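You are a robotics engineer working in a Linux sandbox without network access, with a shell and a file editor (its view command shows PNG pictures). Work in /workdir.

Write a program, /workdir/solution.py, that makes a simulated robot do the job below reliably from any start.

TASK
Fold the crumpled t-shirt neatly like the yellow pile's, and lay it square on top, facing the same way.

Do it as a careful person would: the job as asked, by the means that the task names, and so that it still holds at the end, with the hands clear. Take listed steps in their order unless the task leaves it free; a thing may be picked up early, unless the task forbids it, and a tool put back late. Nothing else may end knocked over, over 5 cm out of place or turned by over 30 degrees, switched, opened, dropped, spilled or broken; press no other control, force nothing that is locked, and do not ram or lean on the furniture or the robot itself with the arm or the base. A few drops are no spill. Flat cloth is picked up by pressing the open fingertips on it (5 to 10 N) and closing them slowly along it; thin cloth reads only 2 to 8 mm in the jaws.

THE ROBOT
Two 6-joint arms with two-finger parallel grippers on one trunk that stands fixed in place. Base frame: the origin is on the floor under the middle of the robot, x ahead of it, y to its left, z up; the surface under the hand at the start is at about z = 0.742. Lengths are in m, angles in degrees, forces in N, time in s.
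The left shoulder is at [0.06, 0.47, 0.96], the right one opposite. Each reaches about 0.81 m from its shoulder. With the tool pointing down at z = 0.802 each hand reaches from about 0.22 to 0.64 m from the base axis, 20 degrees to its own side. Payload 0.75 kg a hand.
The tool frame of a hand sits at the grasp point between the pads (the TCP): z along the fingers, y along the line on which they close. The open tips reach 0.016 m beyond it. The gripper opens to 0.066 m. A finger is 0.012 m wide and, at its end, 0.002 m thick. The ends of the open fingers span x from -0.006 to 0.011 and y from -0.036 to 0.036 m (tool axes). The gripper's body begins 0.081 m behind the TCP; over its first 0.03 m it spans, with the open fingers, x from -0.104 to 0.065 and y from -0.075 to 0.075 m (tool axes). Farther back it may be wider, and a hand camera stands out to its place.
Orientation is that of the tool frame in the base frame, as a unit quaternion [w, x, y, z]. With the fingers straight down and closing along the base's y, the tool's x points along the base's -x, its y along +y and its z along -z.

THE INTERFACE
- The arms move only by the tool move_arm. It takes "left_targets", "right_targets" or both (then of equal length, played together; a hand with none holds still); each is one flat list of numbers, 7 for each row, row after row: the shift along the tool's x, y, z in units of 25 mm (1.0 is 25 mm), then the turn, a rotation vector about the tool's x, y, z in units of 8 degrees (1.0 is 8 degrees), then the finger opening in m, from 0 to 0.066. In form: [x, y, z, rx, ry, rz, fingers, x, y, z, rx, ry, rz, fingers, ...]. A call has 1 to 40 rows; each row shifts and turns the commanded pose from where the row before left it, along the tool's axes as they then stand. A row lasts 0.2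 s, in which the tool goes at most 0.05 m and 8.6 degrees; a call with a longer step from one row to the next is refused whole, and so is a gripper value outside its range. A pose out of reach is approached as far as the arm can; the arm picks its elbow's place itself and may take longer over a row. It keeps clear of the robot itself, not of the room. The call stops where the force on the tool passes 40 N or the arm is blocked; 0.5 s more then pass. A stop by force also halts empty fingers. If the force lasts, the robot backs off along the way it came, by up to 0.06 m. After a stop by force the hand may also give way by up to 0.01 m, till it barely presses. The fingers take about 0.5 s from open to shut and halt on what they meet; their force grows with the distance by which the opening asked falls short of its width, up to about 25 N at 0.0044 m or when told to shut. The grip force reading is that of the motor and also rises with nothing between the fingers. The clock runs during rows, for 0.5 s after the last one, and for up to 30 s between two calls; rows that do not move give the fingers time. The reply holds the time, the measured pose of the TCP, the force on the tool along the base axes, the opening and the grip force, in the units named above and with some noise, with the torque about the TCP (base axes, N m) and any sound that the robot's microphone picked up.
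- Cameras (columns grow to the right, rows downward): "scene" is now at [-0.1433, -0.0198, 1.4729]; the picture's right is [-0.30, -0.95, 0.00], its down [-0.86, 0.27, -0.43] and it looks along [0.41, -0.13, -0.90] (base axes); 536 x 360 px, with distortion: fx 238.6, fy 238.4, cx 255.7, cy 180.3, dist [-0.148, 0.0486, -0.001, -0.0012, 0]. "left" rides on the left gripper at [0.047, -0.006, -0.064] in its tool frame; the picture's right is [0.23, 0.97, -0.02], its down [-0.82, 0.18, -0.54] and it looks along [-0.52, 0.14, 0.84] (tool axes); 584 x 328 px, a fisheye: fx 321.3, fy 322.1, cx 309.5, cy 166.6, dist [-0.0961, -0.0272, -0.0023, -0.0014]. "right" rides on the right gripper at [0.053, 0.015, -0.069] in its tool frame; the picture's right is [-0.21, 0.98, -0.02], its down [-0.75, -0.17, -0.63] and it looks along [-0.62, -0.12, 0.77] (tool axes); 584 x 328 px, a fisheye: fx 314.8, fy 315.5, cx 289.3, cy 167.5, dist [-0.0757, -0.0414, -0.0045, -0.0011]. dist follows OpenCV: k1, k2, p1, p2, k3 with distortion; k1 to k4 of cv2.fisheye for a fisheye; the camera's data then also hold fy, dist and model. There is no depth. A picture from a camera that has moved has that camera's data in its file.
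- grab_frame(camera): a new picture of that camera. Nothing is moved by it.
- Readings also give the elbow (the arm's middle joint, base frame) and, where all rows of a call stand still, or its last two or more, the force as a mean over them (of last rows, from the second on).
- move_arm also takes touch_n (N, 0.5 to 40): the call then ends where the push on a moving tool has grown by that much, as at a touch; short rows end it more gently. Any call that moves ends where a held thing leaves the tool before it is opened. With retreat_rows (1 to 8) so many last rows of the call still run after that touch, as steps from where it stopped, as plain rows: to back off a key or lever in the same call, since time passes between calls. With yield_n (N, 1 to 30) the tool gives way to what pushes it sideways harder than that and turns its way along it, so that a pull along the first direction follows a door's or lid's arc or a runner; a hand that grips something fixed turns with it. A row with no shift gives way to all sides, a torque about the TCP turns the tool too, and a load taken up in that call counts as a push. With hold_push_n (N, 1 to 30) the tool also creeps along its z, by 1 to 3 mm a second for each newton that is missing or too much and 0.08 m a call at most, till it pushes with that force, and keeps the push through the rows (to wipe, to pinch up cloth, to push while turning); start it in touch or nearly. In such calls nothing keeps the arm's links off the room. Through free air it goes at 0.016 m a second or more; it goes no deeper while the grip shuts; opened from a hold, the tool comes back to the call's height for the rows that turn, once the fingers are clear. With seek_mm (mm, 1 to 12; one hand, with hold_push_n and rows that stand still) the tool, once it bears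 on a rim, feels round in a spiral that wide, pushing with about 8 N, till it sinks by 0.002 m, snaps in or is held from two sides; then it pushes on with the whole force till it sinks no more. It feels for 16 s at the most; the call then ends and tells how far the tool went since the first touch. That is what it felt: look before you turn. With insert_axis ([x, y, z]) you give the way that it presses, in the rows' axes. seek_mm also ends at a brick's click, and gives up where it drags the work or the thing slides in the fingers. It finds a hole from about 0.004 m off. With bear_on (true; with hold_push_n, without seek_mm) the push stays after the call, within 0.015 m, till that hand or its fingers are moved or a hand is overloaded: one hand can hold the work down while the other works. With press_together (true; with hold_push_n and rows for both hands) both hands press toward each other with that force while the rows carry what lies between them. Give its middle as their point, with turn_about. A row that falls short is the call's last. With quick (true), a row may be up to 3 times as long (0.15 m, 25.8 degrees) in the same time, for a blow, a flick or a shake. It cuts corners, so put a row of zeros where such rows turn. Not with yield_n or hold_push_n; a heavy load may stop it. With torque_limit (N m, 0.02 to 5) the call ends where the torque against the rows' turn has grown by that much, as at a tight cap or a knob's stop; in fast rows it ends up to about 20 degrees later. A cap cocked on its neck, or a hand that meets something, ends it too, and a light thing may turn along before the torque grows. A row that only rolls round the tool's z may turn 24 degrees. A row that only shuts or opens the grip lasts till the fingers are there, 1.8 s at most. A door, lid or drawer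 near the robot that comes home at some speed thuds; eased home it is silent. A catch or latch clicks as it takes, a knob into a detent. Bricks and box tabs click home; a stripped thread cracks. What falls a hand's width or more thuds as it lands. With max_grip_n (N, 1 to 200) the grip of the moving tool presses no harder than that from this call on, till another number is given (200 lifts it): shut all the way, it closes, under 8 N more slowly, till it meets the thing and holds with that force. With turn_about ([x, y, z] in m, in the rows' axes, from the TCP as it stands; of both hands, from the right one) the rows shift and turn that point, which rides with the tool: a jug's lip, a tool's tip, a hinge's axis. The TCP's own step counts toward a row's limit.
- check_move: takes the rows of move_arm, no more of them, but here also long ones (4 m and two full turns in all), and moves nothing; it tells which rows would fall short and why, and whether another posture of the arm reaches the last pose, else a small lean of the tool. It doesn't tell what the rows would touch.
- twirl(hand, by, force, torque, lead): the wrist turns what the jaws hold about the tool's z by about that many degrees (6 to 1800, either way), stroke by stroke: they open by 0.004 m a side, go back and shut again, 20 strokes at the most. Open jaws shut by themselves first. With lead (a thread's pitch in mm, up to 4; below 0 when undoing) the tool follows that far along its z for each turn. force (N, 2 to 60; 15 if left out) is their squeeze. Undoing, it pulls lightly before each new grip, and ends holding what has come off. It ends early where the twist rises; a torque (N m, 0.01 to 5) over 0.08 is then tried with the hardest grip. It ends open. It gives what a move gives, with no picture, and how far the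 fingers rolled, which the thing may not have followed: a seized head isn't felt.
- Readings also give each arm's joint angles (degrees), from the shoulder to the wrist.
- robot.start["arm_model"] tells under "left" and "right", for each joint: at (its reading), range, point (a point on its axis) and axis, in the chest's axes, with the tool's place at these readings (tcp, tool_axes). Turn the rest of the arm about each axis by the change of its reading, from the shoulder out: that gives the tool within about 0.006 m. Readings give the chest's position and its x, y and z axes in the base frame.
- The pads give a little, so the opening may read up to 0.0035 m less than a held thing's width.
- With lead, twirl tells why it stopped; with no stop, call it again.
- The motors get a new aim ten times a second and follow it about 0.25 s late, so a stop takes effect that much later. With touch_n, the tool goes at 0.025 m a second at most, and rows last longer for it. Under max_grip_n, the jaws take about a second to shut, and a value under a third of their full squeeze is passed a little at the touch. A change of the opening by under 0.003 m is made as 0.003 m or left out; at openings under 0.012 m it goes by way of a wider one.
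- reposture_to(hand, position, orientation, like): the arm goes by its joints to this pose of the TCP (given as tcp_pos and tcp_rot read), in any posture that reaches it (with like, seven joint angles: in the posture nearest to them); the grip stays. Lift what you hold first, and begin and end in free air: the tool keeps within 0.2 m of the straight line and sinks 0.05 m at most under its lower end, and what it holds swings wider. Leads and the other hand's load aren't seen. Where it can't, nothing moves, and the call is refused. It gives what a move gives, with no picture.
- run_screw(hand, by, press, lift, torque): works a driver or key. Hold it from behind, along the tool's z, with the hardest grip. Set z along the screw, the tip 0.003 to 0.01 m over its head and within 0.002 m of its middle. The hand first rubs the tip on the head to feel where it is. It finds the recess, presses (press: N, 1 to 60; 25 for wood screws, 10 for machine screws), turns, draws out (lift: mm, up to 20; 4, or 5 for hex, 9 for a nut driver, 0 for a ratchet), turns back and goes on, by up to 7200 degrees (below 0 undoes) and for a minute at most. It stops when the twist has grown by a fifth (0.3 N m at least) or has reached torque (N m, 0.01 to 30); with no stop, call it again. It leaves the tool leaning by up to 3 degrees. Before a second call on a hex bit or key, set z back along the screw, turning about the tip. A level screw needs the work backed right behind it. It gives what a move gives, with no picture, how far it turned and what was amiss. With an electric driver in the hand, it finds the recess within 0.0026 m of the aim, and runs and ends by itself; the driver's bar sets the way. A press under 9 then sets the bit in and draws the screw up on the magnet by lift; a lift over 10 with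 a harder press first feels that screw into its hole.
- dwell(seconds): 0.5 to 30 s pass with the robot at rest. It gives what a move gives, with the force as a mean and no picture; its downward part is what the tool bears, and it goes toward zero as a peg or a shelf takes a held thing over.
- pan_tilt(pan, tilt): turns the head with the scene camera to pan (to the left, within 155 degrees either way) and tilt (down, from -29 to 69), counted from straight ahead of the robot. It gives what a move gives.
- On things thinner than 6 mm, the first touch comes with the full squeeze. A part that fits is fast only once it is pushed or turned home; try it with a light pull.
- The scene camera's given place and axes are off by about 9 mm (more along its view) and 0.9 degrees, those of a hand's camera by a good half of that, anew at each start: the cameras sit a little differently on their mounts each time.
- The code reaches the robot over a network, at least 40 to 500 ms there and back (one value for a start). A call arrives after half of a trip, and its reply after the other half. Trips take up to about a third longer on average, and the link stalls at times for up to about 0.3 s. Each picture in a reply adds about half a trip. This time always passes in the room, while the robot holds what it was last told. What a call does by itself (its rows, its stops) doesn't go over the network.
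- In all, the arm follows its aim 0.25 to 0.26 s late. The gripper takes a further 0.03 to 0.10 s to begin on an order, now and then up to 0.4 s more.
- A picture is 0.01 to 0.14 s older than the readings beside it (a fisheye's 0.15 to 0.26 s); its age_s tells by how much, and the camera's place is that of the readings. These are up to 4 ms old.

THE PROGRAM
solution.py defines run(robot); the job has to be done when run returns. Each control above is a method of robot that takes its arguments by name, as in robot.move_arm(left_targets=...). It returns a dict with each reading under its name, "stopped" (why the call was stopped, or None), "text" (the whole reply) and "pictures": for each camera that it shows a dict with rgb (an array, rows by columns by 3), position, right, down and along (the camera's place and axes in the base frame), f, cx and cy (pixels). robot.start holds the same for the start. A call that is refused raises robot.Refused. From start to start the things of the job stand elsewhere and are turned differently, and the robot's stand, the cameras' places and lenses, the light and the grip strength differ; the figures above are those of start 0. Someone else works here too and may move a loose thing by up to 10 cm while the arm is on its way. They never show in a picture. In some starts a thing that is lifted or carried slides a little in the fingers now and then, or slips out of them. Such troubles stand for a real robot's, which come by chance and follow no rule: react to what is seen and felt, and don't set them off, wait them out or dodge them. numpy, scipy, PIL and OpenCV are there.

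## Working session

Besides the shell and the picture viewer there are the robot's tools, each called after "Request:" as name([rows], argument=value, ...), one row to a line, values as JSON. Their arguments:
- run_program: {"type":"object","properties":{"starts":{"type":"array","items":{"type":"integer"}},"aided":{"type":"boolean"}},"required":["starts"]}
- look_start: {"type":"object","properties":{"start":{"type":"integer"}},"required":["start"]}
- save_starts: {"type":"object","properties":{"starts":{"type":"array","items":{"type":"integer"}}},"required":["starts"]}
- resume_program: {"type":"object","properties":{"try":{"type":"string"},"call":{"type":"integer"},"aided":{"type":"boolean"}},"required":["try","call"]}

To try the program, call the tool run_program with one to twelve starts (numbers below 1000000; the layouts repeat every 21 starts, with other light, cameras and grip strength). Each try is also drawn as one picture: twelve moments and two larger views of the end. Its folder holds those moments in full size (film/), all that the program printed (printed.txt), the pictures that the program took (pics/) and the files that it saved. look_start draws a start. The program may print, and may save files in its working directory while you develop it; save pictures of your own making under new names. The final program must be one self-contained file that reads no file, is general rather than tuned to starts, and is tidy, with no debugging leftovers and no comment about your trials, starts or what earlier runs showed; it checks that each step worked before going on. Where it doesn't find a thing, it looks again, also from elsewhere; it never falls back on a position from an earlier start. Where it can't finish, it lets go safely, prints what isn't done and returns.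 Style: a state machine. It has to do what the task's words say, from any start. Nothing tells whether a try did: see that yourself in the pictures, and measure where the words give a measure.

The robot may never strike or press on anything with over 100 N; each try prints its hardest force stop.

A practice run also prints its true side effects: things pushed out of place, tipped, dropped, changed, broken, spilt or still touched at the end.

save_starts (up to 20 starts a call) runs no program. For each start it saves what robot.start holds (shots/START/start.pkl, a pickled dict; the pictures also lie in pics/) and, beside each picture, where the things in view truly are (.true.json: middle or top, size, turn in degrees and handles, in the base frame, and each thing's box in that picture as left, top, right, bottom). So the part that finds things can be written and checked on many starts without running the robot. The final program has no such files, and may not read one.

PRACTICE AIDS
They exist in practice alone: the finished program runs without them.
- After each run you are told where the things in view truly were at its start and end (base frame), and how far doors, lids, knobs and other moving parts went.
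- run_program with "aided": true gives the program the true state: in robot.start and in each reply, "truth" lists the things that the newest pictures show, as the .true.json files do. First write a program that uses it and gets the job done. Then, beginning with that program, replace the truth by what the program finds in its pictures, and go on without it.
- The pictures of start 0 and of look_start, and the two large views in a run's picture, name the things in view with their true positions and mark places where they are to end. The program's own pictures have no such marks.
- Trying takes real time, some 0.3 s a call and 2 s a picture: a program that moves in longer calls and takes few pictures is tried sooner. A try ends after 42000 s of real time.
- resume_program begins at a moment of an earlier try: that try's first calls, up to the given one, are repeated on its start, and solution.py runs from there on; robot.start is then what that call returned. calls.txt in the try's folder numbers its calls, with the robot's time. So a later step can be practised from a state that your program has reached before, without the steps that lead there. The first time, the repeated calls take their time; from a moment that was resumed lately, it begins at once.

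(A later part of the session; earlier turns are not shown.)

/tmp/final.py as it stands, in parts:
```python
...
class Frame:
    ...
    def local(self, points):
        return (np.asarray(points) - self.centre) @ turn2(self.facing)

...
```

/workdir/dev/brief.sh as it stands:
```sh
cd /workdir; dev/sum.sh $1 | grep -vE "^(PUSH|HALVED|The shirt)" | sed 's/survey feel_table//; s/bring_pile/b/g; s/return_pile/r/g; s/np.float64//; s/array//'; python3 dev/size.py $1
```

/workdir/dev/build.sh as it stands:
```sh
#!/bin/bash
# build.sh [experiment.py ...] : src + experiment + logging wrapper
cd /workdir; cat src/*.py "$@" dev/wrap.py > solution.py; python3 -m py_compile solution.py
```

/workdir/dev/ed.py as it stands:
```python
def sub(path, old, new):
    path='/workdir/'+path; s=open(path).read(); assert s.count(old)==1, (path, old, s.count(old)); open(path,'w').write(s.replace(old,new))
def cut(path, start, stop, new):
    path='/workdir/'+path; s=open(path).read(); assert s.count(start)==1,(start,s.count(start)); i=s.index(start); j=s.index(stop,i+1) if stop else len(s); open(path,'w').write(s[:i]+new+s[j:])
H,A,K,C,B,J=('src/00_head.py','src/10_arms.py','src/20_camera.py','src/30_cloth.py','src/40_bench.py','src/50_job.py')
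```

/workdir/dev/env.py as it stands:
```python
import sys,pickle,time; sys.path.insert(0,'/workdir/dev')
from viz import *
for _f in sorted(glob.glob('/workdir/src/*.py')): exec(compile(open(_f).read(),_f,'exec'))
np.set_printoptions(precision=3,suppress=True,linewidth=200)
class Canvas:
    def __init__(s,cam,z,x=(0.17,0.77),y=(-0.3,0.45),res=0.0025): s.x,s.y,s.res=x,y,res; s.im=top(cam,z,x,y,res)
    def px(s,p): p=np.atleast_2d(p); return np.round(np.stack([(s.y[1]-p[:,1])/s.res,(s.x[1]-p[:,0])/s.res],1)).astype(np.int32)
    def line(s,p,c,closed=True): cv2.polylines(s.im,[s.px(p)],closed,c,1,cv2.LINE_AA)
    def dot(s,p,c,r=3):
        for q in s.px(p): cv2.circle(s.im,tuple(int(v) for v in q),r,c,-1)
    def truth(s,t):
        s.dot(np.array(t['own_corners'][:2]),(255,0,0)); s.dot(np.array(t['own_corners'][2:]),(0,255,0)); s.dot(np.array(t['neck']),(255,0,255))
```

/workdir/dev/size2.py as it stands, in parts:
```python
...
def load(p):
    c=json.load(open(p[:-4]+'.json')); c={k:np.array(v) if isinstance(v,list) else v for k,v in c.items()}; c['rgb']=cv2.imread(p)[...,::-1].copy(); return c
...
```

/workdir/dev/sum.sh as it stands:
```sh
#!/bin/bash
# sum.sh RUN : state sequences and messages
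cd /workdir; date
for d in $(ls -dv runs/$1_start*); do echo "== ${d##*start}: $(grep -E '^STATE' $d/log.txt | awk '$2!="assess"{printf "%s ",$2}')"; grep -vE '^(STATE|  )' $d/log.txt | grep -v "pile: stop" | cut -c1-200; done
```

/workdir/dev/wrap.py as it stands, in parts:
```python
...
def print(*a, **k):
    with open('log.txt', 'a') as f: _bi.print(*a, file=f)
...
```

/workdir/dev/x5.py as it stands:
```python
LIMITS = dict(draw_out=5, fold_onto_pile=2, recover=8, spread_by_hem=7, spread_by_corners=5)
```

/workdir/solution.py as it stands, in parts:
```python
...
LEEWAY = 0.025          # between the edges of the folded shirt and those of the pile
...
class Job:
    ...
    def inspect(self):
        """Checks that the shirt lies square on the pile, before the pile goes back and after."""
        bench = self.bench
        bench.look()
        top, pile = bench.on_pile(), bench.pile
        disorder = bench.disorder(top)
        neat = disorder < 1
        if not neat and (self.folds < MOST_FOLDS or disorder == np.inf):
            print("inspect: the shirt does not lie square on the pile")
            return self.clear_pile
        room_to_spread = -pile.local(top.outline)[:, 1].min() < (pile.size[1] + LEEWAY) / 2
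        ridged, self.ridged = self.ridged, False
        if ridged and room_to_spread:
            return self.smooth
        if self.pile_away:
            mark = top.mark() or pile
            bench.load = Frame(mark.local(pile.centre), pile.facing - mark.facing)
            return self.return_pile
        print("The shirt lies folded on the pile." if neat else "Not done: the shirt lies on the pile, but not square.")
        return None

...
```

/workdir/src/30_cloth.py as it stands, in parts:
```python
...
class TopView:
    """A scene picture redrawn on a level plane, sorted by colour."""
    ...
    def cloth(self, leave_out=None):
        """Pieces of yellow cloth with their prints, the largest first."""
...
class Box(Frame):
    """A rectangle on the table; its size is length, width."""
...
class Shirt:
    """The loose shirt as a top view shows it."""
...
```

Request:
run_program(starts=[5034,5055,5068,5040,5081,5042,5050,421,440,1262,422,5150], aided=true)

```text
start 5034: the program ran to its end; ended at 229 s after 101 calls; force stops 0; side effects: none; picture: runs/070_start5034/film.png
truly, at the start (base frame, m): yellow souvenir t-shirt middle [0.442, 0.008, 0.761], its own corners (two of the hem, then the upper outer ends) [[0.378, 0.022, 0.734], [0.412, -0.063, 0.734], [0.444, -0.089, 0.734], [0.393, 0.087, 0.734]], the middle of its top edge [0.543, -0.006, 0.734], 20% lying open; folded yellow t-shirt middle [0.329, -0.288, 0.764], turned -71.0 degrees; folded yellow t-shirt middle [0.338, -0.28, 0.743], turned -74.0 degrees
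truly, at the end (base frame, m): yellow souvenir t-shirt middle [0.345, -0.282, 0.785], its own corners (two of the hem, then the upper outer ends) [[0.427, -0.246, 0.776], [0.413, -0.277, 0.776], [0.344, -0.241, 0.785], [0.39, -0.308, 0.775]], the middle of its top edge [0.458, -0.258, 0.776], 28% lying open; folded yellow t-shirt middle [0.356, -0.284, 0.764], turned -76.0 degrees

start 5055: the program ran to its end; ended at 229 s after 112 calls; force stops 0; side effects: none; picture: runs/070_start5055/film.png
truly, at the start (base frame, m): yellow souvenir t-shirt middle [0.442, 0.008, 0.761], its own corners (two of the hem, then the upper outer ends) [[0.378, 0.022, 0.734], [0.412, -0.063, 0.734], [0.444, -0.089, 0.734], [0.393, 0.087, 0.734]], the middle of its top edge [0.543, -0.006, 0.734], 20% lying open; folded yellow t-shirt middle [0.329, -0.288, 0.764], turned -71.0 degrees; folded yellow t-shirt middle [0.338, -0.28, 0.743], turned -74.0 degrees
truly, at the end (base frame, m): yellow souvenir t-shirt middle [0.345, -0.289, 0.786], its own corners (two of the hem, then the upper outer ends) [[0.426, -0.235, 0.777], [0.421, -0.299, 0.785], [0.336, -0.263, 0.791], [0.389, -0.309, 0.775]], the middle of its top edge [0.455, -0.261, 0.776], 29% lying open; folded yellow t-shirt middle [0.356, -0.284, 0.764], turned -76.0 degrees

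start 5068: the program ran to its end; ended at 203 s after 113 calls; force stops 0; side effects: none; picture: runs/070_start5068/film.png
truly, at the start (base frame, m): yellow souvenir t-shirt middle [0.469, 0.123, 0.776], its own corners (two of the hem, then the upper outer ends) [[0.408, 0.146, 0.749], [0.429, 0.057, 0.749], [0.457, 0.028, 0.749], [0.432, 0.209, 0.749]], the middle of its top edge [0.567, 0.095, 0.749], 20% lying open
truly, at the end (base frame, m): yellow souvenir t-shirt middle [0.528, -0.308, 0.802], its own corners (two of the hem, then the upper outer ends) [[0.609, -0.294, 0.794], [0.595, -0.325, 0.799], [0.536, -0.261, 0.798], [0.594, -0.353, 0.79]], the middle of its top edge [0.64, -0.271, 0.79], 27% lying open

start 5040: the program ran to its end; ended at 237 s after 110 calls; force stops 0; side effects: none; picture: runs/070_start5040/film.png
truly, at the start (base frame, m): yellow souvenir t-shirt middle [0.412, 0.068, 0.77], its own corners (two of the hem, then the upper outer ends) [[0.347, 0.073, 0.744], [0.392, -0.007, 0.744], [0.427, -0.027, 0.743], [0.352, 0.14, 0.743]], the middle of its top edge [0.514, 0.068, 0.744], 20% lying open; folded yellow t-shirt middle [0.323, -0.268, 0.773], turned -83.0 degrees; folded yellow t-shirt middle [0.335, -0.26, 0.752], turned -86.0 degrees
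truly, at the end (base frame, m): yellow souvenir t-shirt middle [0.315, -0.247, 0.793], its own corners (two of the hem, then the upper outer ends) [[0.394, -0.205, 0.785], [0.396, -0.258, 0.788], [0.335, -0.224, 0.794], [0.337, -0.27, 0.785]], the middle of its top edge [0.431, -0.241, 0.787], 31% lying open; folded yellow t-shirt middle [0.336, -0.261, 0.773], turned -87.0 degrees

start 5081: the program ran to its end; ended at 224 s after 101 calls; force stops 0; side effects: none; picture: runs/070_start5081/film.png
truly, at the start (base frame, m): yellow souvenir t-shirt middle [0.39, -0.095, 0.766], its own corners (two of the hem, then the upper outer ends) [[0.34, -0.052, 0.74], [0.329, -0.143, 0.74], [0.345, -0.181, 0.739], [0.385, -0.002, 0.739]], the middle of its top edge [0.471, -0.156, 0.74], 20% lying open; folded yellow t-shirt middle [0.42, -0.518, 0.769], turned -60.0 degrees; folded yellow t-shirt middle [0.426, -0.513, 0.748], turned -63.0 degrees
truly, at the end (base frame, m): yellow souvenir t-shirt middle [0.419, -0.51, 0.791], its own corners (two of the hem, then the upper outer ends) [[0.489, -0.451, 0.782], [0.518, -0.502, 0.79], [0.411, -0.472, 0.789], [0.467, -0.518, 0.78]], the middle of its top edge [0.518, -0.458, 0.785], 29% lying open; folded yellow t-shirt middle [0.428, -0.509, 0.769], turned -60.0 degrees; folded yellow t-shirt middle [0.434, -0.504, 0.748], turned -60.0 degrees

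start 5042: the program ran to its end; ended at 229 s after 118 calls; force stops 0; side effects: none; picture: runs/070_start5042/film.png
truly, at the start (base frame, m): yellow souvenir t-shirt middle [0.459, -0.115, 0.768], its own corners (two of the hem, then the upper outer ends) [[0.394, -0.113, 0.741], [0.443, -0.19, 0.741], [0.479, -0.209, 0.741], [0.396, -0.046, 0.741]], the middle of its top edge [0.561, -0.11, 0.741], 20% lying open; folded yellow t-shirt middle [0.445, -0.505, 0.771], turned -88.0 degrees; folded yellow t-shirt middle [0.457, -0.497, 0.75], turned -90.0 degrees
truly, at the end (base frame, m): yellow souvenir t-shirt middle [0.42, -0.512, 0.795], its own corners (two of the hem, then the upper outer ends) [[0.486, -0.504, 0.783], [0.501, -0.507, 0.79], [0.449, -0.476, 0.79], [0.444, -0.546, 0.782]], the middle of its top edge [0.539, -0.504, 0.785], 28% lying open; folded yellow t-shirt middle [0.448, -0.507, 0.771], turned -87.0 degrees; folded yellow t-shirt middle [0.46, -0.498, 0.75], turned -86.0 degrees

start 5050: the program ran to its end; ended at 204 s after 107 calls; force stops 0; side effects: none; picture: runs/070_start5050/film.png
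truly, at the start (base frame, m): yellow souvenir t-shirt middle [0.372, -0.171, 0.768], its own corners (two of the hem, then the upper outer ends) [[0.306, -0.172, 0.742], [0.359, -0.247, 0.742], [0.396, -0.264, 0.741], [0.306, -0.105, 0.741]], the middle of its top edge [0.473, -0.162, 0.742], 20% lying open; folded yellow t-shirt middle [0.323, -0.483, 0.771], turned -114.0 degrees; folded yellow t-shirt middle [0.333, -0.481, 0.75], turned -117.0 degrees
truly, at the end (base frame, m): yellow souvenir t-shirt middle [0.328, -0.474, 0.794], its own corners (two of the hem, then the upper outer ends) [[0.426, -0.476, 0.783], [0.353, -0.521, 0.799], [0.354, -0.436, 0.791], [0.364, -0.501, 0.783]], the middle of its top edge [0.427, -0.535, 0.784], 30% lying open; folded yellow t-shirt middle [0.348, -0.478, 0.771], turned -112.0 degrees; folded yellow t-shirt middle [0.357, -0.483, 0.75], turned -114.0 degrees

start 421: the program ran to its end; ended at 173 s after 101 calls; force stops 0; side effects: none; picture: runs/070_start421/film.png
truly, at the start (base frame, m): yellow souvenir t-shirt middle [0.494, 0.022, 0.767], its own corners (two of the hem, then the upper outer ends) [[0.432, 0.045, 0.741], [0.454, -0.044, 0.741], [0.482, -0.074, 0.74], [0.456, 0.108, 0.74]], the middle of its top edge [0.592, -0.006, 0.741], 20% lying open; folded yellow t-shirt middle [0.505, -0.301, 0.77], turned -95.0 degrees; folded yellow t-shirt middle [0.515, -0.304, 0.749], turned -98.0 degrees
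truly, at the end (base frame, m): yellow souvenir t-shirt middle [0.502, -0.295, 0.792], its own corners (two of the hem, then the upper outer ends) [[0.593, -0.281, 0.783], [0.592, -0.342, 0.787], [0.507, -0.253, 0.79], [0.551, -0.31, 0.782]], the middle of its top edge [0.612, -0.308, 0.785], 29% lying open

start 440: the program ran to its end; ended at 185 s after 101 calls; force stops 0; side effects: none; picture: runs/070_start440/film.png
truly, at the start (base frame, m): yellow souvenir t-shirt middle [0.39, -0.095, 0.766], its own corners (two of the hem, then the upper outer ends) [[0.34, -0.052, 0.74], [0.329, -0.143, 0.74], [0.345, -0.181, 0.739], [0.385, -0.002, 0.739]], the middle of its top edge [0.471, -0.156, 0.74], 20% lying open; folded yellow t-shirt middle [0.42, -0.518, 0.769], turned -60.0 degrees; folded yellow t-shirt middle [0.426, -0.513, 0.748], turned -63.0 degrees
truly, at the end (base frame, m): yellow souvenir t-shirt middle [0.416, -0.511, 0.791], its own corners (two of the hem, then the upper outer ends) [[0.493, -0.46, 0.781], [0.519, -0.494, 0.786], [0.41, -0.461, 0.789], [0.463, -0.528, 0.78]], the middle of its top edge [0.512, -0.458, 0.794], 28% lying open; folded yellow t-shirt middle [0.428, -0.511, 0.769], turned -61.0 degrees; folded yellow t-shirt middle [0.433, -0.509, 0.748], turned -61.0 degrees

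start 1262: the program ran to its end; ended at 259 s after 127 calls; force stops 0; side effects: none; picture: runs/070_start1262/film.png
truly, at the start (base frame, m): yellow souvenir t-shirt middle [0.459, -0.115, 0.768], its own corners (two of the hem, then the upper outer ends) [[0.394, -0.113, 0.741], [0.443, -0.19, 0.741], [0.479, -0.209, 0.741], [0.396, -0.046, 0.741]], the middle of its top edge [0.561, -0.11, 0.741], 20% lying open; folded yellow t-shirt middle [0.445, -0.505, 0.771], turned -88.0 degrees; folded yellow t-shirt middle [0.457, -0.497, 0.75], turned -90.0 degrees
truly, at the end (base frame, m): yellow souvenir t-shirt middle [0.423, -0.496, 0.79], its own corners (two of the hem, then the upper outer ends) [[0.509, -0.447, 0.783], [0.488, -0.492, 0.782], [0.438, -0.476, 0.787], [0.441, -0.52, 0.782]], the middle of its top edge [0.542, -0.486, 0.783], 31% lying open; folded yellow t-shirt middle [0.446, -0.511, 0.771], turned -90.0 degrees; folded yellow t-shirt middle [0.457, -0.503, 0.75], turned -91.0 degrees

start 422: the program ran to its end; ended at 230 s after 113 calls; force stops 0; side effects: none; picture: runs/070_start422/film.png
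truly, at the start (base frame, m): yellow souvenir t-shirt middle [0.459, -0.115, 0.768], its own corners (two of the hem, then the upper outer ends) [[0.394, -0.113, 0.741], [0.443, -0.19, 0.741], [0.479, -0.209, 0.741], [0.396, -0.045, 0.741]], the middle of its top edge [0.561, -0.11, 0.741], 20% lying open; folded yellow t-shirt middle [0.445, -0.505, 0.771], turned -88.0 degrees; folded yellow t-shirt middle [0.458, -0.496, 0.75], turned -90.0 degrees
truly, at the end (base frame, m): yellow souvenir t-shirt middle [0.431, -0.513, 0.791], its own corners (two of the hem, then the upper outer ends) [[0.493, -0.493, 0.79], [0.477, -0.557, 0.798], [0.456, -0.463, 0.792], [0.468, -0.546, 0.782]], the middle of its top edge [0.56, -0.491, 0.783], 31% lying open; folded yellow t-shirt middle [0.458, -0.507, 0.771], turned -87.0 degrees; folded yellow t-shirt middle [0.449, -0.504, 0.75], turned -86.0 degrees

start 5150: the program ran to its end; ended at 139 s after 93 calls; force stops 0; side effects: none; picture: runs/070_start5150/film.png
truly, at the start (base frame, m): yellow souvenir t-shirt middle [0.392, -0.124, 0.76], its own corners (two of the hem, then the upper outer ends) [[0.342, -0.083, 0.734], [0.333, -0.174, 0.734], [0.35, -0.211, 0.733], [0.385, -0.031, 0.733]], the middle of its top edge [0.476, -0.182, 0.734], 21% lying open; folded yellow t-shirt middle [0.386, -0.427, 0.763], turned -93.0 degrees; folded yellow t-shirt middle [0.396, -0.427, 0.742], turned -96.0 degrees
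truly, at the end (base frame, m): yellow souvenir t-shirt middle [0.392, -0.124, 0.76], its own corners (two of the hem, then the upper outer ends) [[0.342, -0.083, 0.734], [0.333, -0.174, 0.734], [0.35, -0.211, 0.733], [0.385, -0.031, 0.733]], the middle of its top edge [0.476, -0.182, 0.734], 21% lying open; folded yellow t-shirt middle [0.386, -0.427, 0.763], turned -93.0 degrees; folded yellow t-shirt middle [0.396, -0.427, 0.742], turned -96.0 degrees
```

```bash
cd /workdir && dev/brief.sh 070
```

```text
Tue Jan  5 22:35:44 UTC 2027
== 421:  spread_by_corners spread_by_hem fold_in_half b b take_crease fold_onto_pile inspect smooth inspect r r r inspect 
DISORDER 0.67 (([0.005, 0.001]), 2) ((0.035), [[-93, -77], [97, -81], [95, 113], [-103, 96]])
DISORDER 0.55 (([ 0.005, -0.005]), 3) ((0.035), [[-96, -92], [103, -81], [96, 109], [-103, 91]])
DISORDER 0.19 (([ 0.005, -0.005]), 2) ((0.038), [[-102, 85], [-94, -93], [106, -83], [97, 108]])
== 422:  spread_by_corners spread_by_hem fold_in_half b b take_crease fold_onto_pile inspect smooth inspect r r r r r inspect 
DISORDER 0.49 (([0.004, 0.003]), 4) ((0.035), [[-125, -104], [96, -83], [92, 84], [-135, 73]])
DISORDER 0.65 (([ 0.001, -0.006]), 5) ((0.028), [[-122, -117], [97, -84], [85, 87], [-137, 67]])
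DISORDER 0.53 (([ 0.   , -0.006]), 5) ((0.028), [[-147, 79], [-130, -106], [91, -68], [74, 101]])
== 440:  spread_by_corners spread_by_hem fold_in_half b b take_crease fold_onto_pile inspect smooth inspect r r r inspect 
DISORDER 0.23 (([-0.001,  0.004]), 1) ((0.036), [[-106, -78], [105, -72], [97, 93], [-115, 81]])
DISORDER 0.23 (([-0.002,  0.003]), 1) ((0.036), [[-107, -81], [105, -72], [97, 93], [-115, 81]])
DISORDER 0.09 (([-0.001,  0.004]), 1) ((0.036), [[-115, 83], [-104, -79], [108, -67], [98, 96]])
== 1262:  spread_by_corners spread_by_hem fold_in_half b b b take_crease recover take_crease fold_onto_pile inspect smooth inspect r r r r inspect 
take_crease: a pinch took the upper half only
DISORDER 0.75 (([-0.007,  0.013]), 2) ((0.053), [[-126, 103], [-107, -91], [91, -83], [76, 106]])
DISORDER 0.75 (([-0.008,  0.016]), 3) ((0.032), [[-126, 104], [-114, -94], [92, -83], [76, 107]])
DISORDER 0.34 (([-0.007,  0.017]), 3) ((0.034), [[-126, 118], [-119, -82], [85, -75], [72, 116]])
== 5034:  spread_by_corners spread_by_hem fold_in_half b b b take_crease fold_onto_pile inspect smooth inspect r r inspect 
DISORDER 0.25 (([0.004, 0.004]), 2) ((0.036), [[-106, -73], [96, -84], [98, 100], [-105, 83]])
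DISORDER 0.27 (([0.005, 0.005]), 1) ((0.034), [[-104, -86], [97, -83], [98, 101], [-105, 83]])
DISORDER 0.12 (([0.005, 0.005]), 1) ((0.034), [[-103, 86], [-105, -82], [96, -83], [99, 102]])
== 5040:  spread_by_corners spread_by_hem fold_in_half b b take_crease recover take_crease fold_onto_pile inspect smooth inspect r r r inspect 
take_crease: a pinch took the upper half only
DISORDER 0.75 (([0.001, 0.012]), 1) ((0.046), [[-106, -84], [92, -82], [79, 110], [-126, 106]])
DISORDER 0.75 (([-0.001,  0.01 ]), 1) ((0.026), [[-111, -95], [93, -86], [79, 110], [-126, 107]])
DISORDER 0.28 (([-0.001,  0.01 ]), 1) ((0.026), [[-123, 114], [-116, -87], [90, -83], [84, 105]])
== 5042:  spread_by_corners spread_by_hem spread_by_hem fold_in_half b b take_crease fold_onto_pile inspect smooth inspect r r r r inspect 
DISORDER 0.35 (([ 0.002, -0.004]), 3) ((0.044), [[-114, -99], [86, -95], [70, 85], [-127, 65]])
DISORDER 0.36 (([-0.001, -0.007]), 3) ((0.043), [[-114, -105], [81, -100], [71, 83], [-127, 65]])
DISORDER 0.23 (([-0.002, -0.007]), 3) ((0.043), [[-134, 81], [-122, -86], [73, -84], [64, 97]])
== 5050:  spread_by_corners spread_by_hem fold_in_half b b b take_crease fold_onto_pile inspect smooth inspect r r r inspect 
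DISORDER 0.27 (([-0.002, -0.008]), 2) ((0.035), [[-113, -96], [94, -88], [85, 98], [-114, 91]])
DISORDER 0.61 (([-0.004, -0.016]), 2) ((0.035), [[-114, -110], [95, -93], [81, 98], [-116, 88]])
DISORDER 0.37 (([-0.005, -0.016]), 2) ((0.034), [[-115, -108], [94, -93], [83, 95], [-115, 88]])
== 5055:  spread_by_corners spread_by_hem spread_by_hem fold_in_half b b b take_crease fold_onto_pile inspect smooth inspect r r inspect 
DISORDER 0.2 (([0.006, 0.005]), 2) ((0.037), [[-102, -93], [95, -84], [92, 105], [-114, 83]])
DISORDER 0.61 (([ 0.005, -0.002]), 5) ((0.029), [[-98, -110], [103, -79], [91, 102], [-115, 75]])
DISORDER 0.42 (([ 0.005, -0.002]), 5) ((0.03), [[-115, 80], [-96, -105], [105, -74], [88, 109]])
== 5068:  spread_by_corners spread_by_hem fold_in_half b b b take_crease fold_onto_pile inspect smooth inspect r r r r inspect 
DISORDER 0.48 (([0.015, 0.007]), 1) ((0.034), [[-109, -76], [103, -82], [109, 86], [-116, 69]])
DISORDER 0.49 (([0.016, 0.006]), 0) ((0.034), [[-107, -87], [97, -92], [109, 86], [-116, 68]])
DISORDER 0.31 (([0.016, 0.006]), 0) ((0.035), [[-112, 68], [-105, -85], [102, -87], [108, 91]])
== 5081:  spread_by_corners spread_by_hem fold_in_half b b take_crease fold_onto_pile inspect smooth inspect r r r inspect 
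DISORDER 0.39 (([-0.003,  0.003]), 1) ((0.039), [[-110, -81], [98, -86], [89, 104], [-107, 88]])
DISORDER 0.39 (([-0.003,  0.001]), 1) ((0.037), [[-110, -93], [98, -86], [89, 104], [-107, 88]])
DISORDER 0.14 (([-0.003,  0.001]), 1) ((0.037), [[-112, 85], [-111, -96], [97, -86], [84, 103]])
== 5150: survey survey survey survey survey survey survey survey 
survey: the fingertips were not seen
survey: the fingertips were not seen
survey: the fingertips were not seen
survey: the fingertips were not seen
survey: the fingertips were not seen
survey: the fingertips were not seen
survey: the fingertips were not seen
Not done: the shirt does not lie folded on the pile (the shirt and the pile were not found).
070_start421 fit 185 | L   89 R  -91 W  180 far  107 near -123 | L  112 R  -89 W  201 far  116 near -135 | L  109 R  -99 W  208 far  116 near -135
070_start422 fit 187 | L   89 R  -94 W  183 far  108 near -120 | L   97 R -108 W  205 far  112 near -140 | L   94 R -114 W  208 far  110 near -142
070_start440 fit 187 | L   89 R  -91 W  180 far  105 near -122 | L  102 R  -88 W  190 far  110 near -134 | L  102 R  -89 W  191 far  109 near -134
070_start1262fit 186 | L   88 R  -93 W  181 far  107 near -121 | L  116 R  -91 W  207 far  111 near -135 | L  116 R -101 W  217 far  108 near -135
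070_start5034fit 188 | L   90 R  -91 W  181 far  107 near -122 | L  103 R  -91 W  194 far  109 near -134 | L  104 R  -93 W  197 far  108 near -134
070_start5040fit 188 | L   89 R  -93 W  182 far  108 near -121 | L  116 R  -94 W  210 far  113 near -134 | L  116 R -102 W  218 far  109 near -133
070_start5042fit 187 | L   88 R  -92 W  180 far  107 near -120 | L   91 R  -99 W  190 far  104 near -133 | L   89 R -106 W  195 far   99 near -132
070_start5050fit 188 | L   92 R  -92 W  184 far  106 near -118 | L  103 R -101 W  204 far  108 near -130 | L   99 R -112 W  211 far  104 near -130
070_start5055fit 188 | L   90 R  -92 W  182 far  108 near -122 | L  101 R  -97 W  198 far  109 near -133 | L   99 R -114 W  213 far  110 near -133
070_start5068fit 186 | L   90 R  -92 W  182 far  107 near -120 | L   89 R  -91 W  180 far  117 near -132 | L   89 R  -93 W  182 far  118 near -132
070_start5081fit 185 | L   88 R  -91 W  179 far  106 near -120 | L  106 R  -96 W  202 far  110 near -131 | L  106 R  -99 W  205 far  107 near -131Traceback (most recent call last):
  File "/workdir/dev/size.py", line 15, in <module>
    ev=pickle.load(open(d+'/ev.pkl','rb')); I=[i for i,e in enumerate(ev) if e['kind']=='pic' and 'inspect' in e['who'] and e['memo']['pile_away']]
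                   ~~~~^^^^^^^^^^^^^^^^^^
FileNotFoundError: [Errno 2] No such file or directory: 'runs/070_start5150/ev.pkl'
```

View /workdir/m1.png

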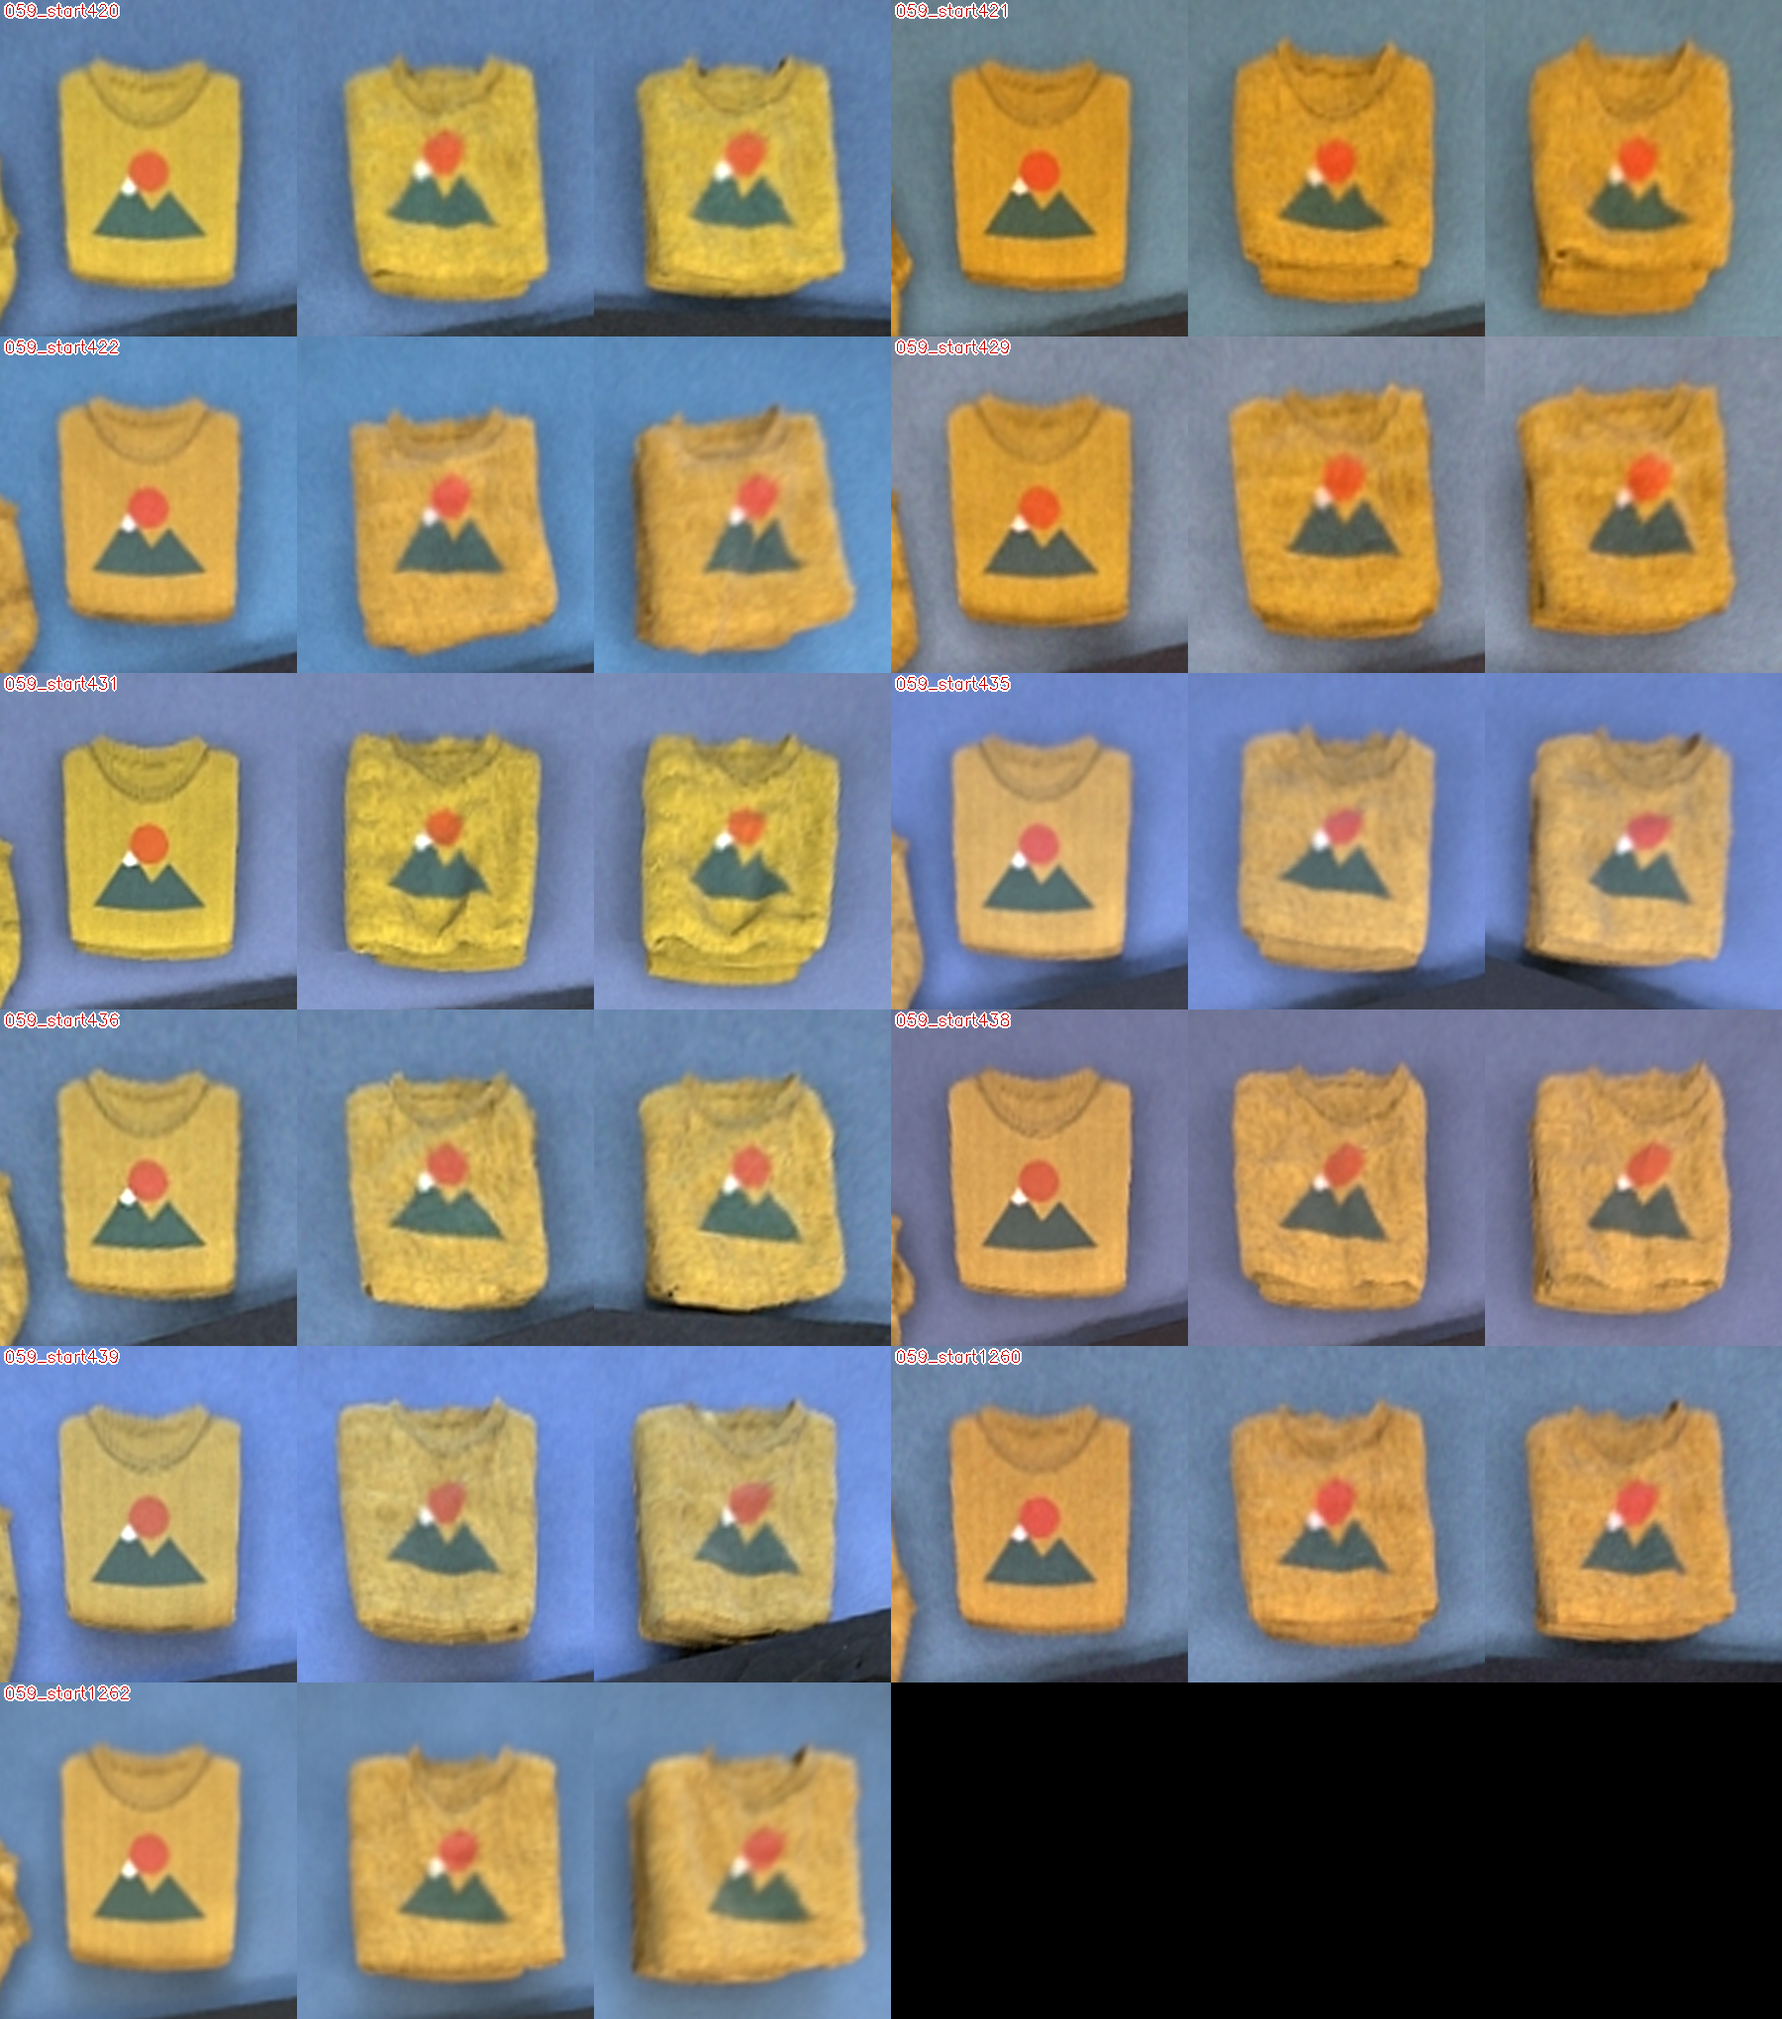

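```bash
cd /workdir && sed -i "s|^    ev=pickle.load(open(d+'/ev.pkl','rb')); I=|    if not glob.glob(d+'/ev.pkl'): continue\n    ev=pickle.load(open(d+'/ev.pkl','rb')); I=|" dev/size.py && python3 dev/size.py 070 >/dev/null; ls runs/070_start5150/pics | head -30
```

```text
000_left.json
000_left.png
000_right.json
000_right.png
000_scene.json
000_scene.png
004_scene.json
004_scene.png
006_scene.json
006_scene.png
008_scene.json
008_scene.png
010_scene.json
010_scene.png
012_scene.json
012_scene.png
014_scene.json
014_scene.png
018_scene.json
018_scene.png
020_scene.json
020_scene.png
022_scene.json
022_scene.png
024_scene.json
024_scene.png
026_scene.json
026_scene.png
028_scene.json
028_scene.png
```

View /workdir/m1.png

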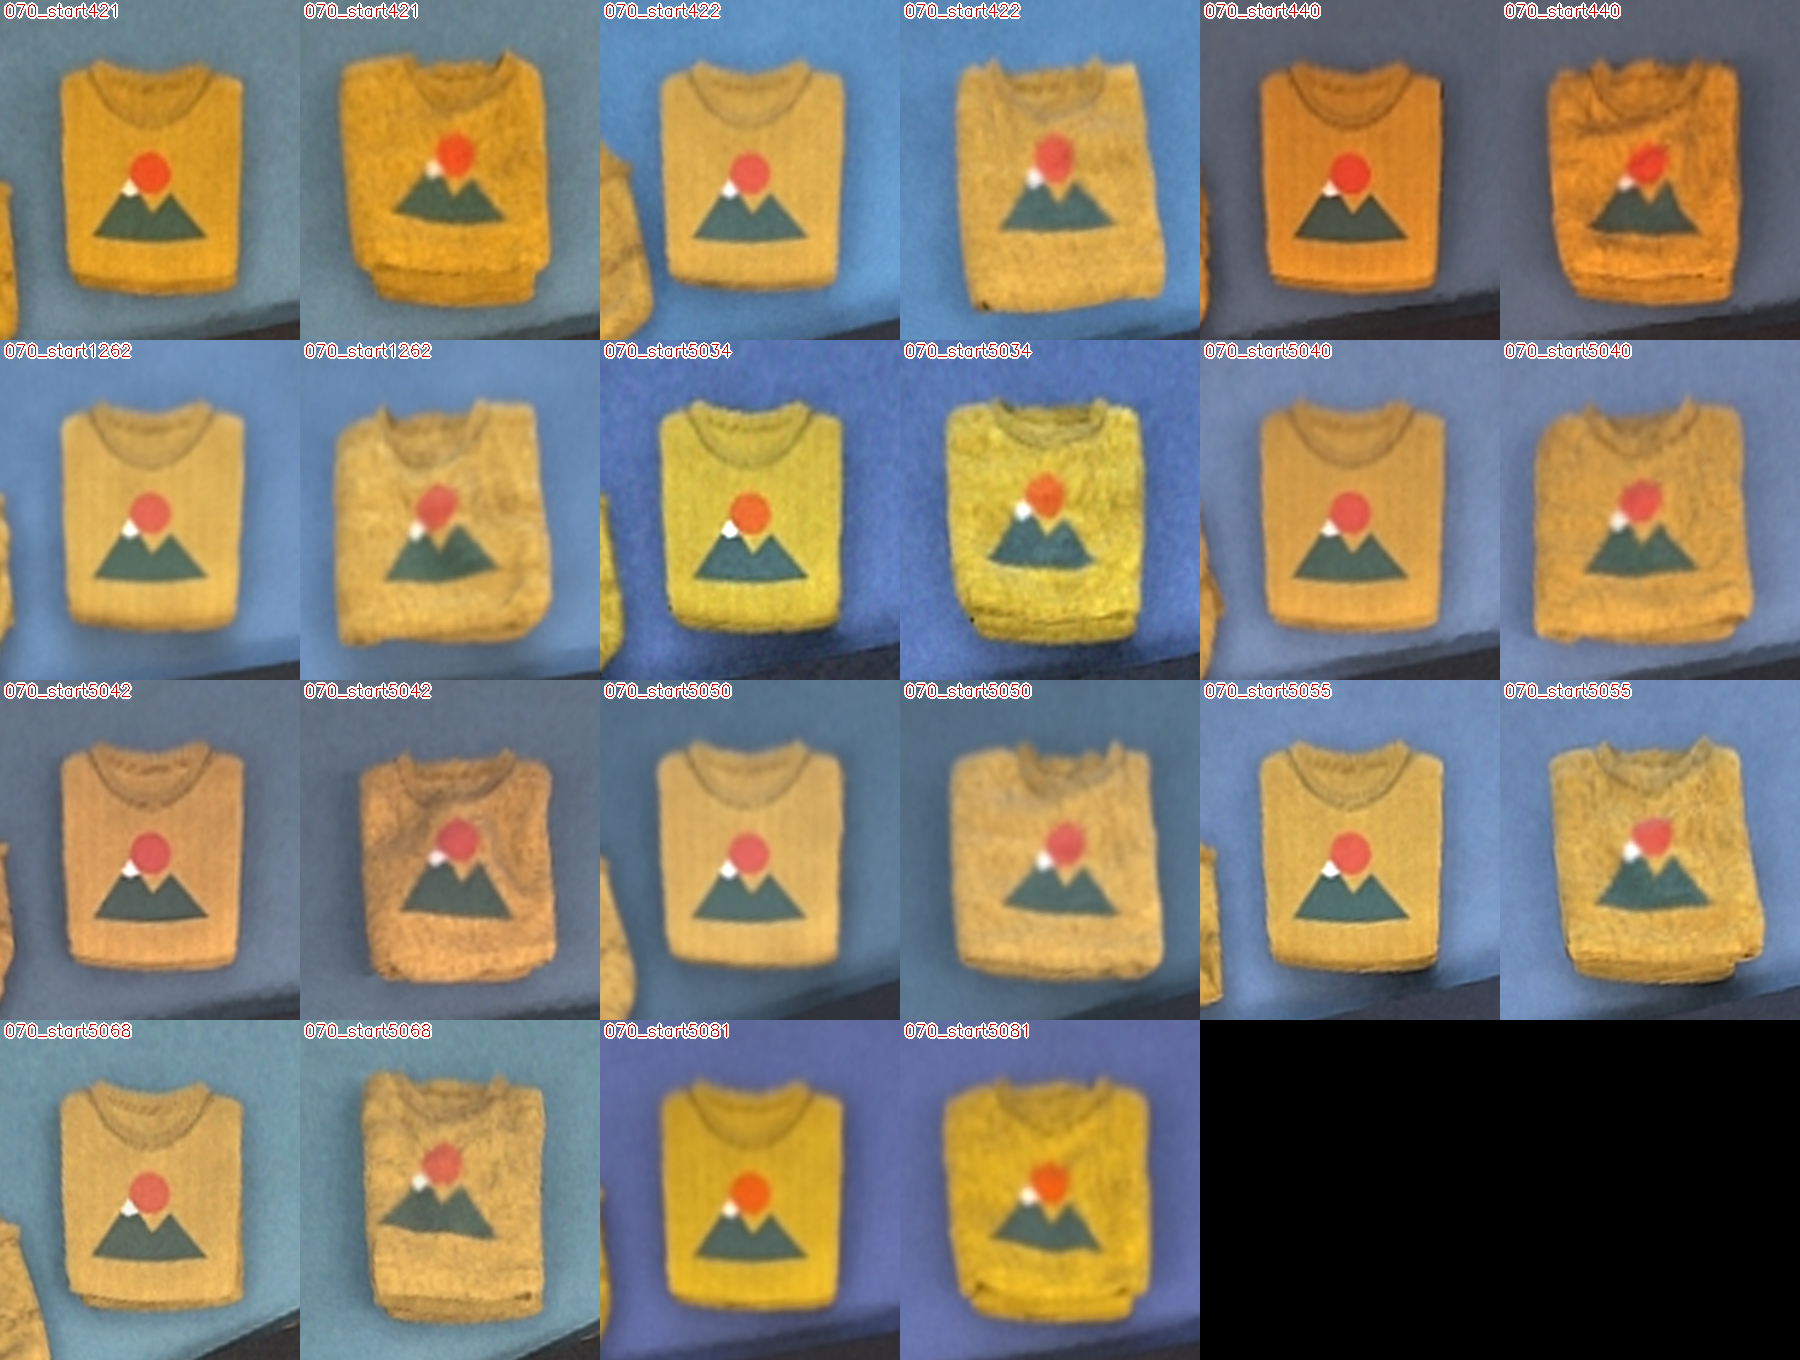

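```bash
cd /workdir && cp old/v069/50_job.py src/50_job.py && cat > dev/spot.py <<'EOF'
import sys; sys.path.insert(0,'/workdir/dev')
from env import *
for run in sys.argv[1:]:
  for d in sorted(glob.glob(f'runs/{run}_start*'),key=lambda d:int(d.split('start')[1])):
    if not glob.glob(d+'/ev.pkl'): continue
    ev=pickle.load(open(d+'/ev.pkl','rb')); I=[i for i,e in enumerate(ev) if e['kind']=='pic' and 'inspect' in e['who'] and e['memo']['pile_away']]
    if len(I)<2: continue
    P=Box(*ev[I[0]]['pile']); out=d[5:].ljust(14)
    for i in (I[-2],I[-1]):
        e=ev[i]; V=TopView(e['cam'],e['zt']+0.068); S=Shirt(V,V.cloth()[0]); u,v=P.local(S.outline).T
        t=[t for t in e['truth'] or [] if t['name'].startswith('yellow souv')]
        out+=' | R '+' '.join(f'{(-v[abs(u-a*P.size[0])<0.03].min()-P.size[1]/2)*1e3:3.0f}' for a in (0.27,-0.06,-0.38))
        out+=' L '+' '.join(f'{(v[abs(u-a*P.size[0])<0.03].max()-P.size[1]/2)*1e3:3.0f}' for a in (0.27,-0.06,-0.38))
        if t:
            c=P.local(np.array(t[0]['corners'])[:,:2]); out+=f" top {(t[0]['top_z']-e['zt']-0.042)*1e3:3.0f} size {np.round(np.array(t[0].get('size',[0,0]))*1e3)}"
    print(out)
print(t)
EOF
python3 dev/spot.py 055 056 057 070
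```

```text
055_start0     | R   1  -6  -6 L  -6  -5  -7 top  41 size [0. 0.] | R   2  -3  -6 L  -6  -5  -7 top  41 size [0. 0.]
055_start2     | R  -3   2   9 L  13  12   7 top  36 size [0. 0.] | R   1  10  19 L  11   9   5 top  33 size [0. 0.]
055_start6     | R  -2  -5  -9 L   8   5   2 top  38 size [0. 0.] | R  -4  -4  -7 L   9   6   3 top  37 size [0. 0.]
055_start7     | R  -6  -6  -6 L   8   6   3 top  40 size [0. 0.] | R  -3  -1   0 L   7   5   3 top  40 size [0. 0.]
055_start9     | R  -7  -8  -8 L  10  12   9 top  31 size [0. 0.] | R  -2  -4  -4 L  10  10   8 top  28 size [0. 0.]
055_start12    | R  -9  -4  -4 L  15  13  11 top  36 size [0. 0.] | R  -6  -0   4 L  15  13  11 top  32 size [0. 0.]
055_start13    | R  -9  -7  -9 L   9   9   5 top  37 size [0. 0.] | R  -7  -5  -4 L   9   9   5 top  37 size [0. 0.]
055_start15    | R  -7  -7  -8 L  -1  -5 -13 top  42 size [0. 0.] | R  -8  -6   3 L  -2  -5 -13 top  33 size [0. 0.]
055_start20    | R  -3  -8  -8 L   6   6   2 top  36 size [0. 0.] | R   1  -4  -2 L   6   5   2 top  37 size [0. 0.]
055_start21    | R  -8  -4  -4 L   3  -0  -3 top  36 size [0. 0.] | R  -7  -2   1 L   3  -0  -2 top  36 size [0. 0.]
057_start0     | R  -4   1  -0 L  -3  -1  -5 top  41 size [0. 0.] | R  -2   3  10 L  -3  -2  -4 top  34 size [0. 0.]
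057_start1     | R  -8  -9 -11 L   8   6   4 top  39 size [0. 0.] | R  -7  -5  -5 L   9   7   6 top  37 size [0. 0.]
057_start2     | R  -2  -1  -3 L  -8  -9 -11 top  45 size [0. 0.] | R   1   5   8 L  -7  -9 -11 top  37 size [0. 0.]
057_start6     | R  -2  -3  -6 L   7   4  -1 top  37 size [0. 0.] | R  -2  -2  -4 L   7   4   0 top  37 size [0. 0.]
057_start9     | R  -7  -6  -4 L  -2  -1  -7 top  33 size [0. 0.] | R  -5  -4   4 L  -2  -2  -8 top  32 size [0. 0.]
057_start11    | R  -5  -3  -6 L   6   5   5 top  36 size [0. 0.] | R  -2   1  -0 L   6   6   5 top  27 size [0. 0.]
057_start15    | R  -4  -4  -2 L  10   5   4 top  36 size [0. 0.] | R  -4  -3   5 L  10   5   4 top  36 size [0. 0.]
057_start16    | R  -7  -7  -1 L   6   6   4 top  37 size [0. 0.] | R  -7  -2   5 L   6   5   4 top  35 size [0. 0.]
057_start19    | R  -3  -0  -2 L  10   8   6 top  35 size [0. 0.] | R  -0   2   2 L  10   8   6 top  36 size [0. 0.]
057_start23    | R   2   2   5 L   3   1  -0 top  38 size [0. 0.] | R   6   9  13 L   1  -1  -2 top  33 size [0. 0.]
057_start44    | R  -1   4   4 L   1   0  -0 top  46 size [0. 0.] | R   5  10  12 L  -1  -2  -2 top  33 size [0. 0.]
057_start65    | R  -9  -9  -6 L   2   2   2 top  41 size [0. 0.] | R  -9 -10  -7 L   3   3   2 top  40 size [0. 0.]
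070_start421   | R  -8  -7  -6 L  17  15  10 top  35 size [0. 0.] | R  -2   1   4 L  15  12   6 top  35 size [0. 0.]
070_start422   | R  -7   3  11 L   1   1  -1 top  35 size [0. 0.] | R  -2   8  17 L  -1  -2  -5 top  28 size [0. 0.]
070_start440   | R  -9  -8  -9 L   6   5   1 top  36 size [0. 0.] | R  -8  -7  -8 L   7   6   1 top  36 size [0. 0.]
070_start1262  | R -10  -7  -7 L  20  21  20 top  53 size [0. 0.] | R  -9   1   3 L  20  21  21 top  32 size [0. 0.]
070_start5034  | R  -8  -6  -9 L   7   6   1 top  36 size [0. 0.] | R  -4  -4  -6 L   7   6   1 top  34 size [0. 0.]
070_start5040  | R  -7  -8  -3 L  19  20  20 top  46 size [0. 0.] | R  -5  -2   5 L  19  20  20 top  26 size [0. 0.]
070_start5042  | R  -1   1   2 L  -4  -4  -9 top  44 size [0. 0.] | R   2   5   8 L  -5  -5  -9 top  43 size [0. 0.]
070_start5050  | R  -0   5   6 L   7   6   3 top  35 size [0. 0.] | R   5  11  16 L   2   2  -0 top  35 size [0. 0.]
070_start5055  | R  -8  -1   1 L   5   3  -1 top  37 size [0. 0.] | R  -4   7  17 L   2  -1  -6 top  29 size [0. 0.]
070_start5068  | R  -3  -3  -2 L  -7 -10 -13 top  34 size [0. 0.] | R  -0  -3  -1 L  -7 -10 -14 top  34 size [0. 0.]
070_start5081  | R  -0   0   0 L  11   8   3 top  39 size [0. 0.] | R   1   3   4 L  11   8   3 top  37 size [0. 0.]
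[{'name': 'yellow souvenir t-shirt', 'centre': [0.366, -0.131, 0.791], 'corners': [[0.249, -0.205, 0.798], [0.455, -0.237, 0.788], [0.481, -0.048, 0.785], [0.285, -0.028, 0.8]], 'top_z': 0.817, 'own_corners': [[0.457, -0.132, 0.783], [0.444, -0.192, 0.79], [0.385, -0.096, 0.789], [0.397, -0.168, 0.78]], 'lies_open': 0.29, 'neck': [0.474, -0.157, 0.785]}]
```

```bash
cd /workdir && cat > /tmp/e.py <<'EOF'
import sys; sys.path.insert(0,'/workdir/dev')
from ed import *
sub(J,"""        room_to_spread = -pile.local(top.outline)[:, 1].min() < (pile.size[1] + LEEWAY) / 2
        ridged, self.ridged = self.ridged, False
        if ridged and room_to_spread:
""","""        room_to_spread = -pile.local(top.outline)[:, 1].min() < pile.size[1] / 2 + 0.005
        ridged, self.ridged = self.ridged, False
        if ridged and (room_to_spread or self.takes > 1):
""")
EOF
python3 /tmp/e.py && dev/build.sh dev/x5.py && r=036_1 && python3 dev/mock.py $r:0 $r:1 $r:3 $r:5 $r:7 $r:8 $r:9 $r:10 $r:10 $r:10 $r:12 $r:12 $r:13 $r:14 $r:14 | tail -3; cat src/*.py > solution.py; python3 -m py_compile solution.py; cp -r src old/v071; grep -nE "open\(|pickle|truth|import " solution.py; wc -l solution.py
```

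```text
DISORDER 0.18 (array([-0.009,  0.002]), 0) []
The shirt lies folded on the pile.

2:import collections
3:import contextlib
4:import itertools
6:import cv2
7:import numpy as np
8:from scipy import ndimage
9:from scipy.optimize import least_squares
10:from scipy.spatial.transform import Rotation
1274 solution.py
```

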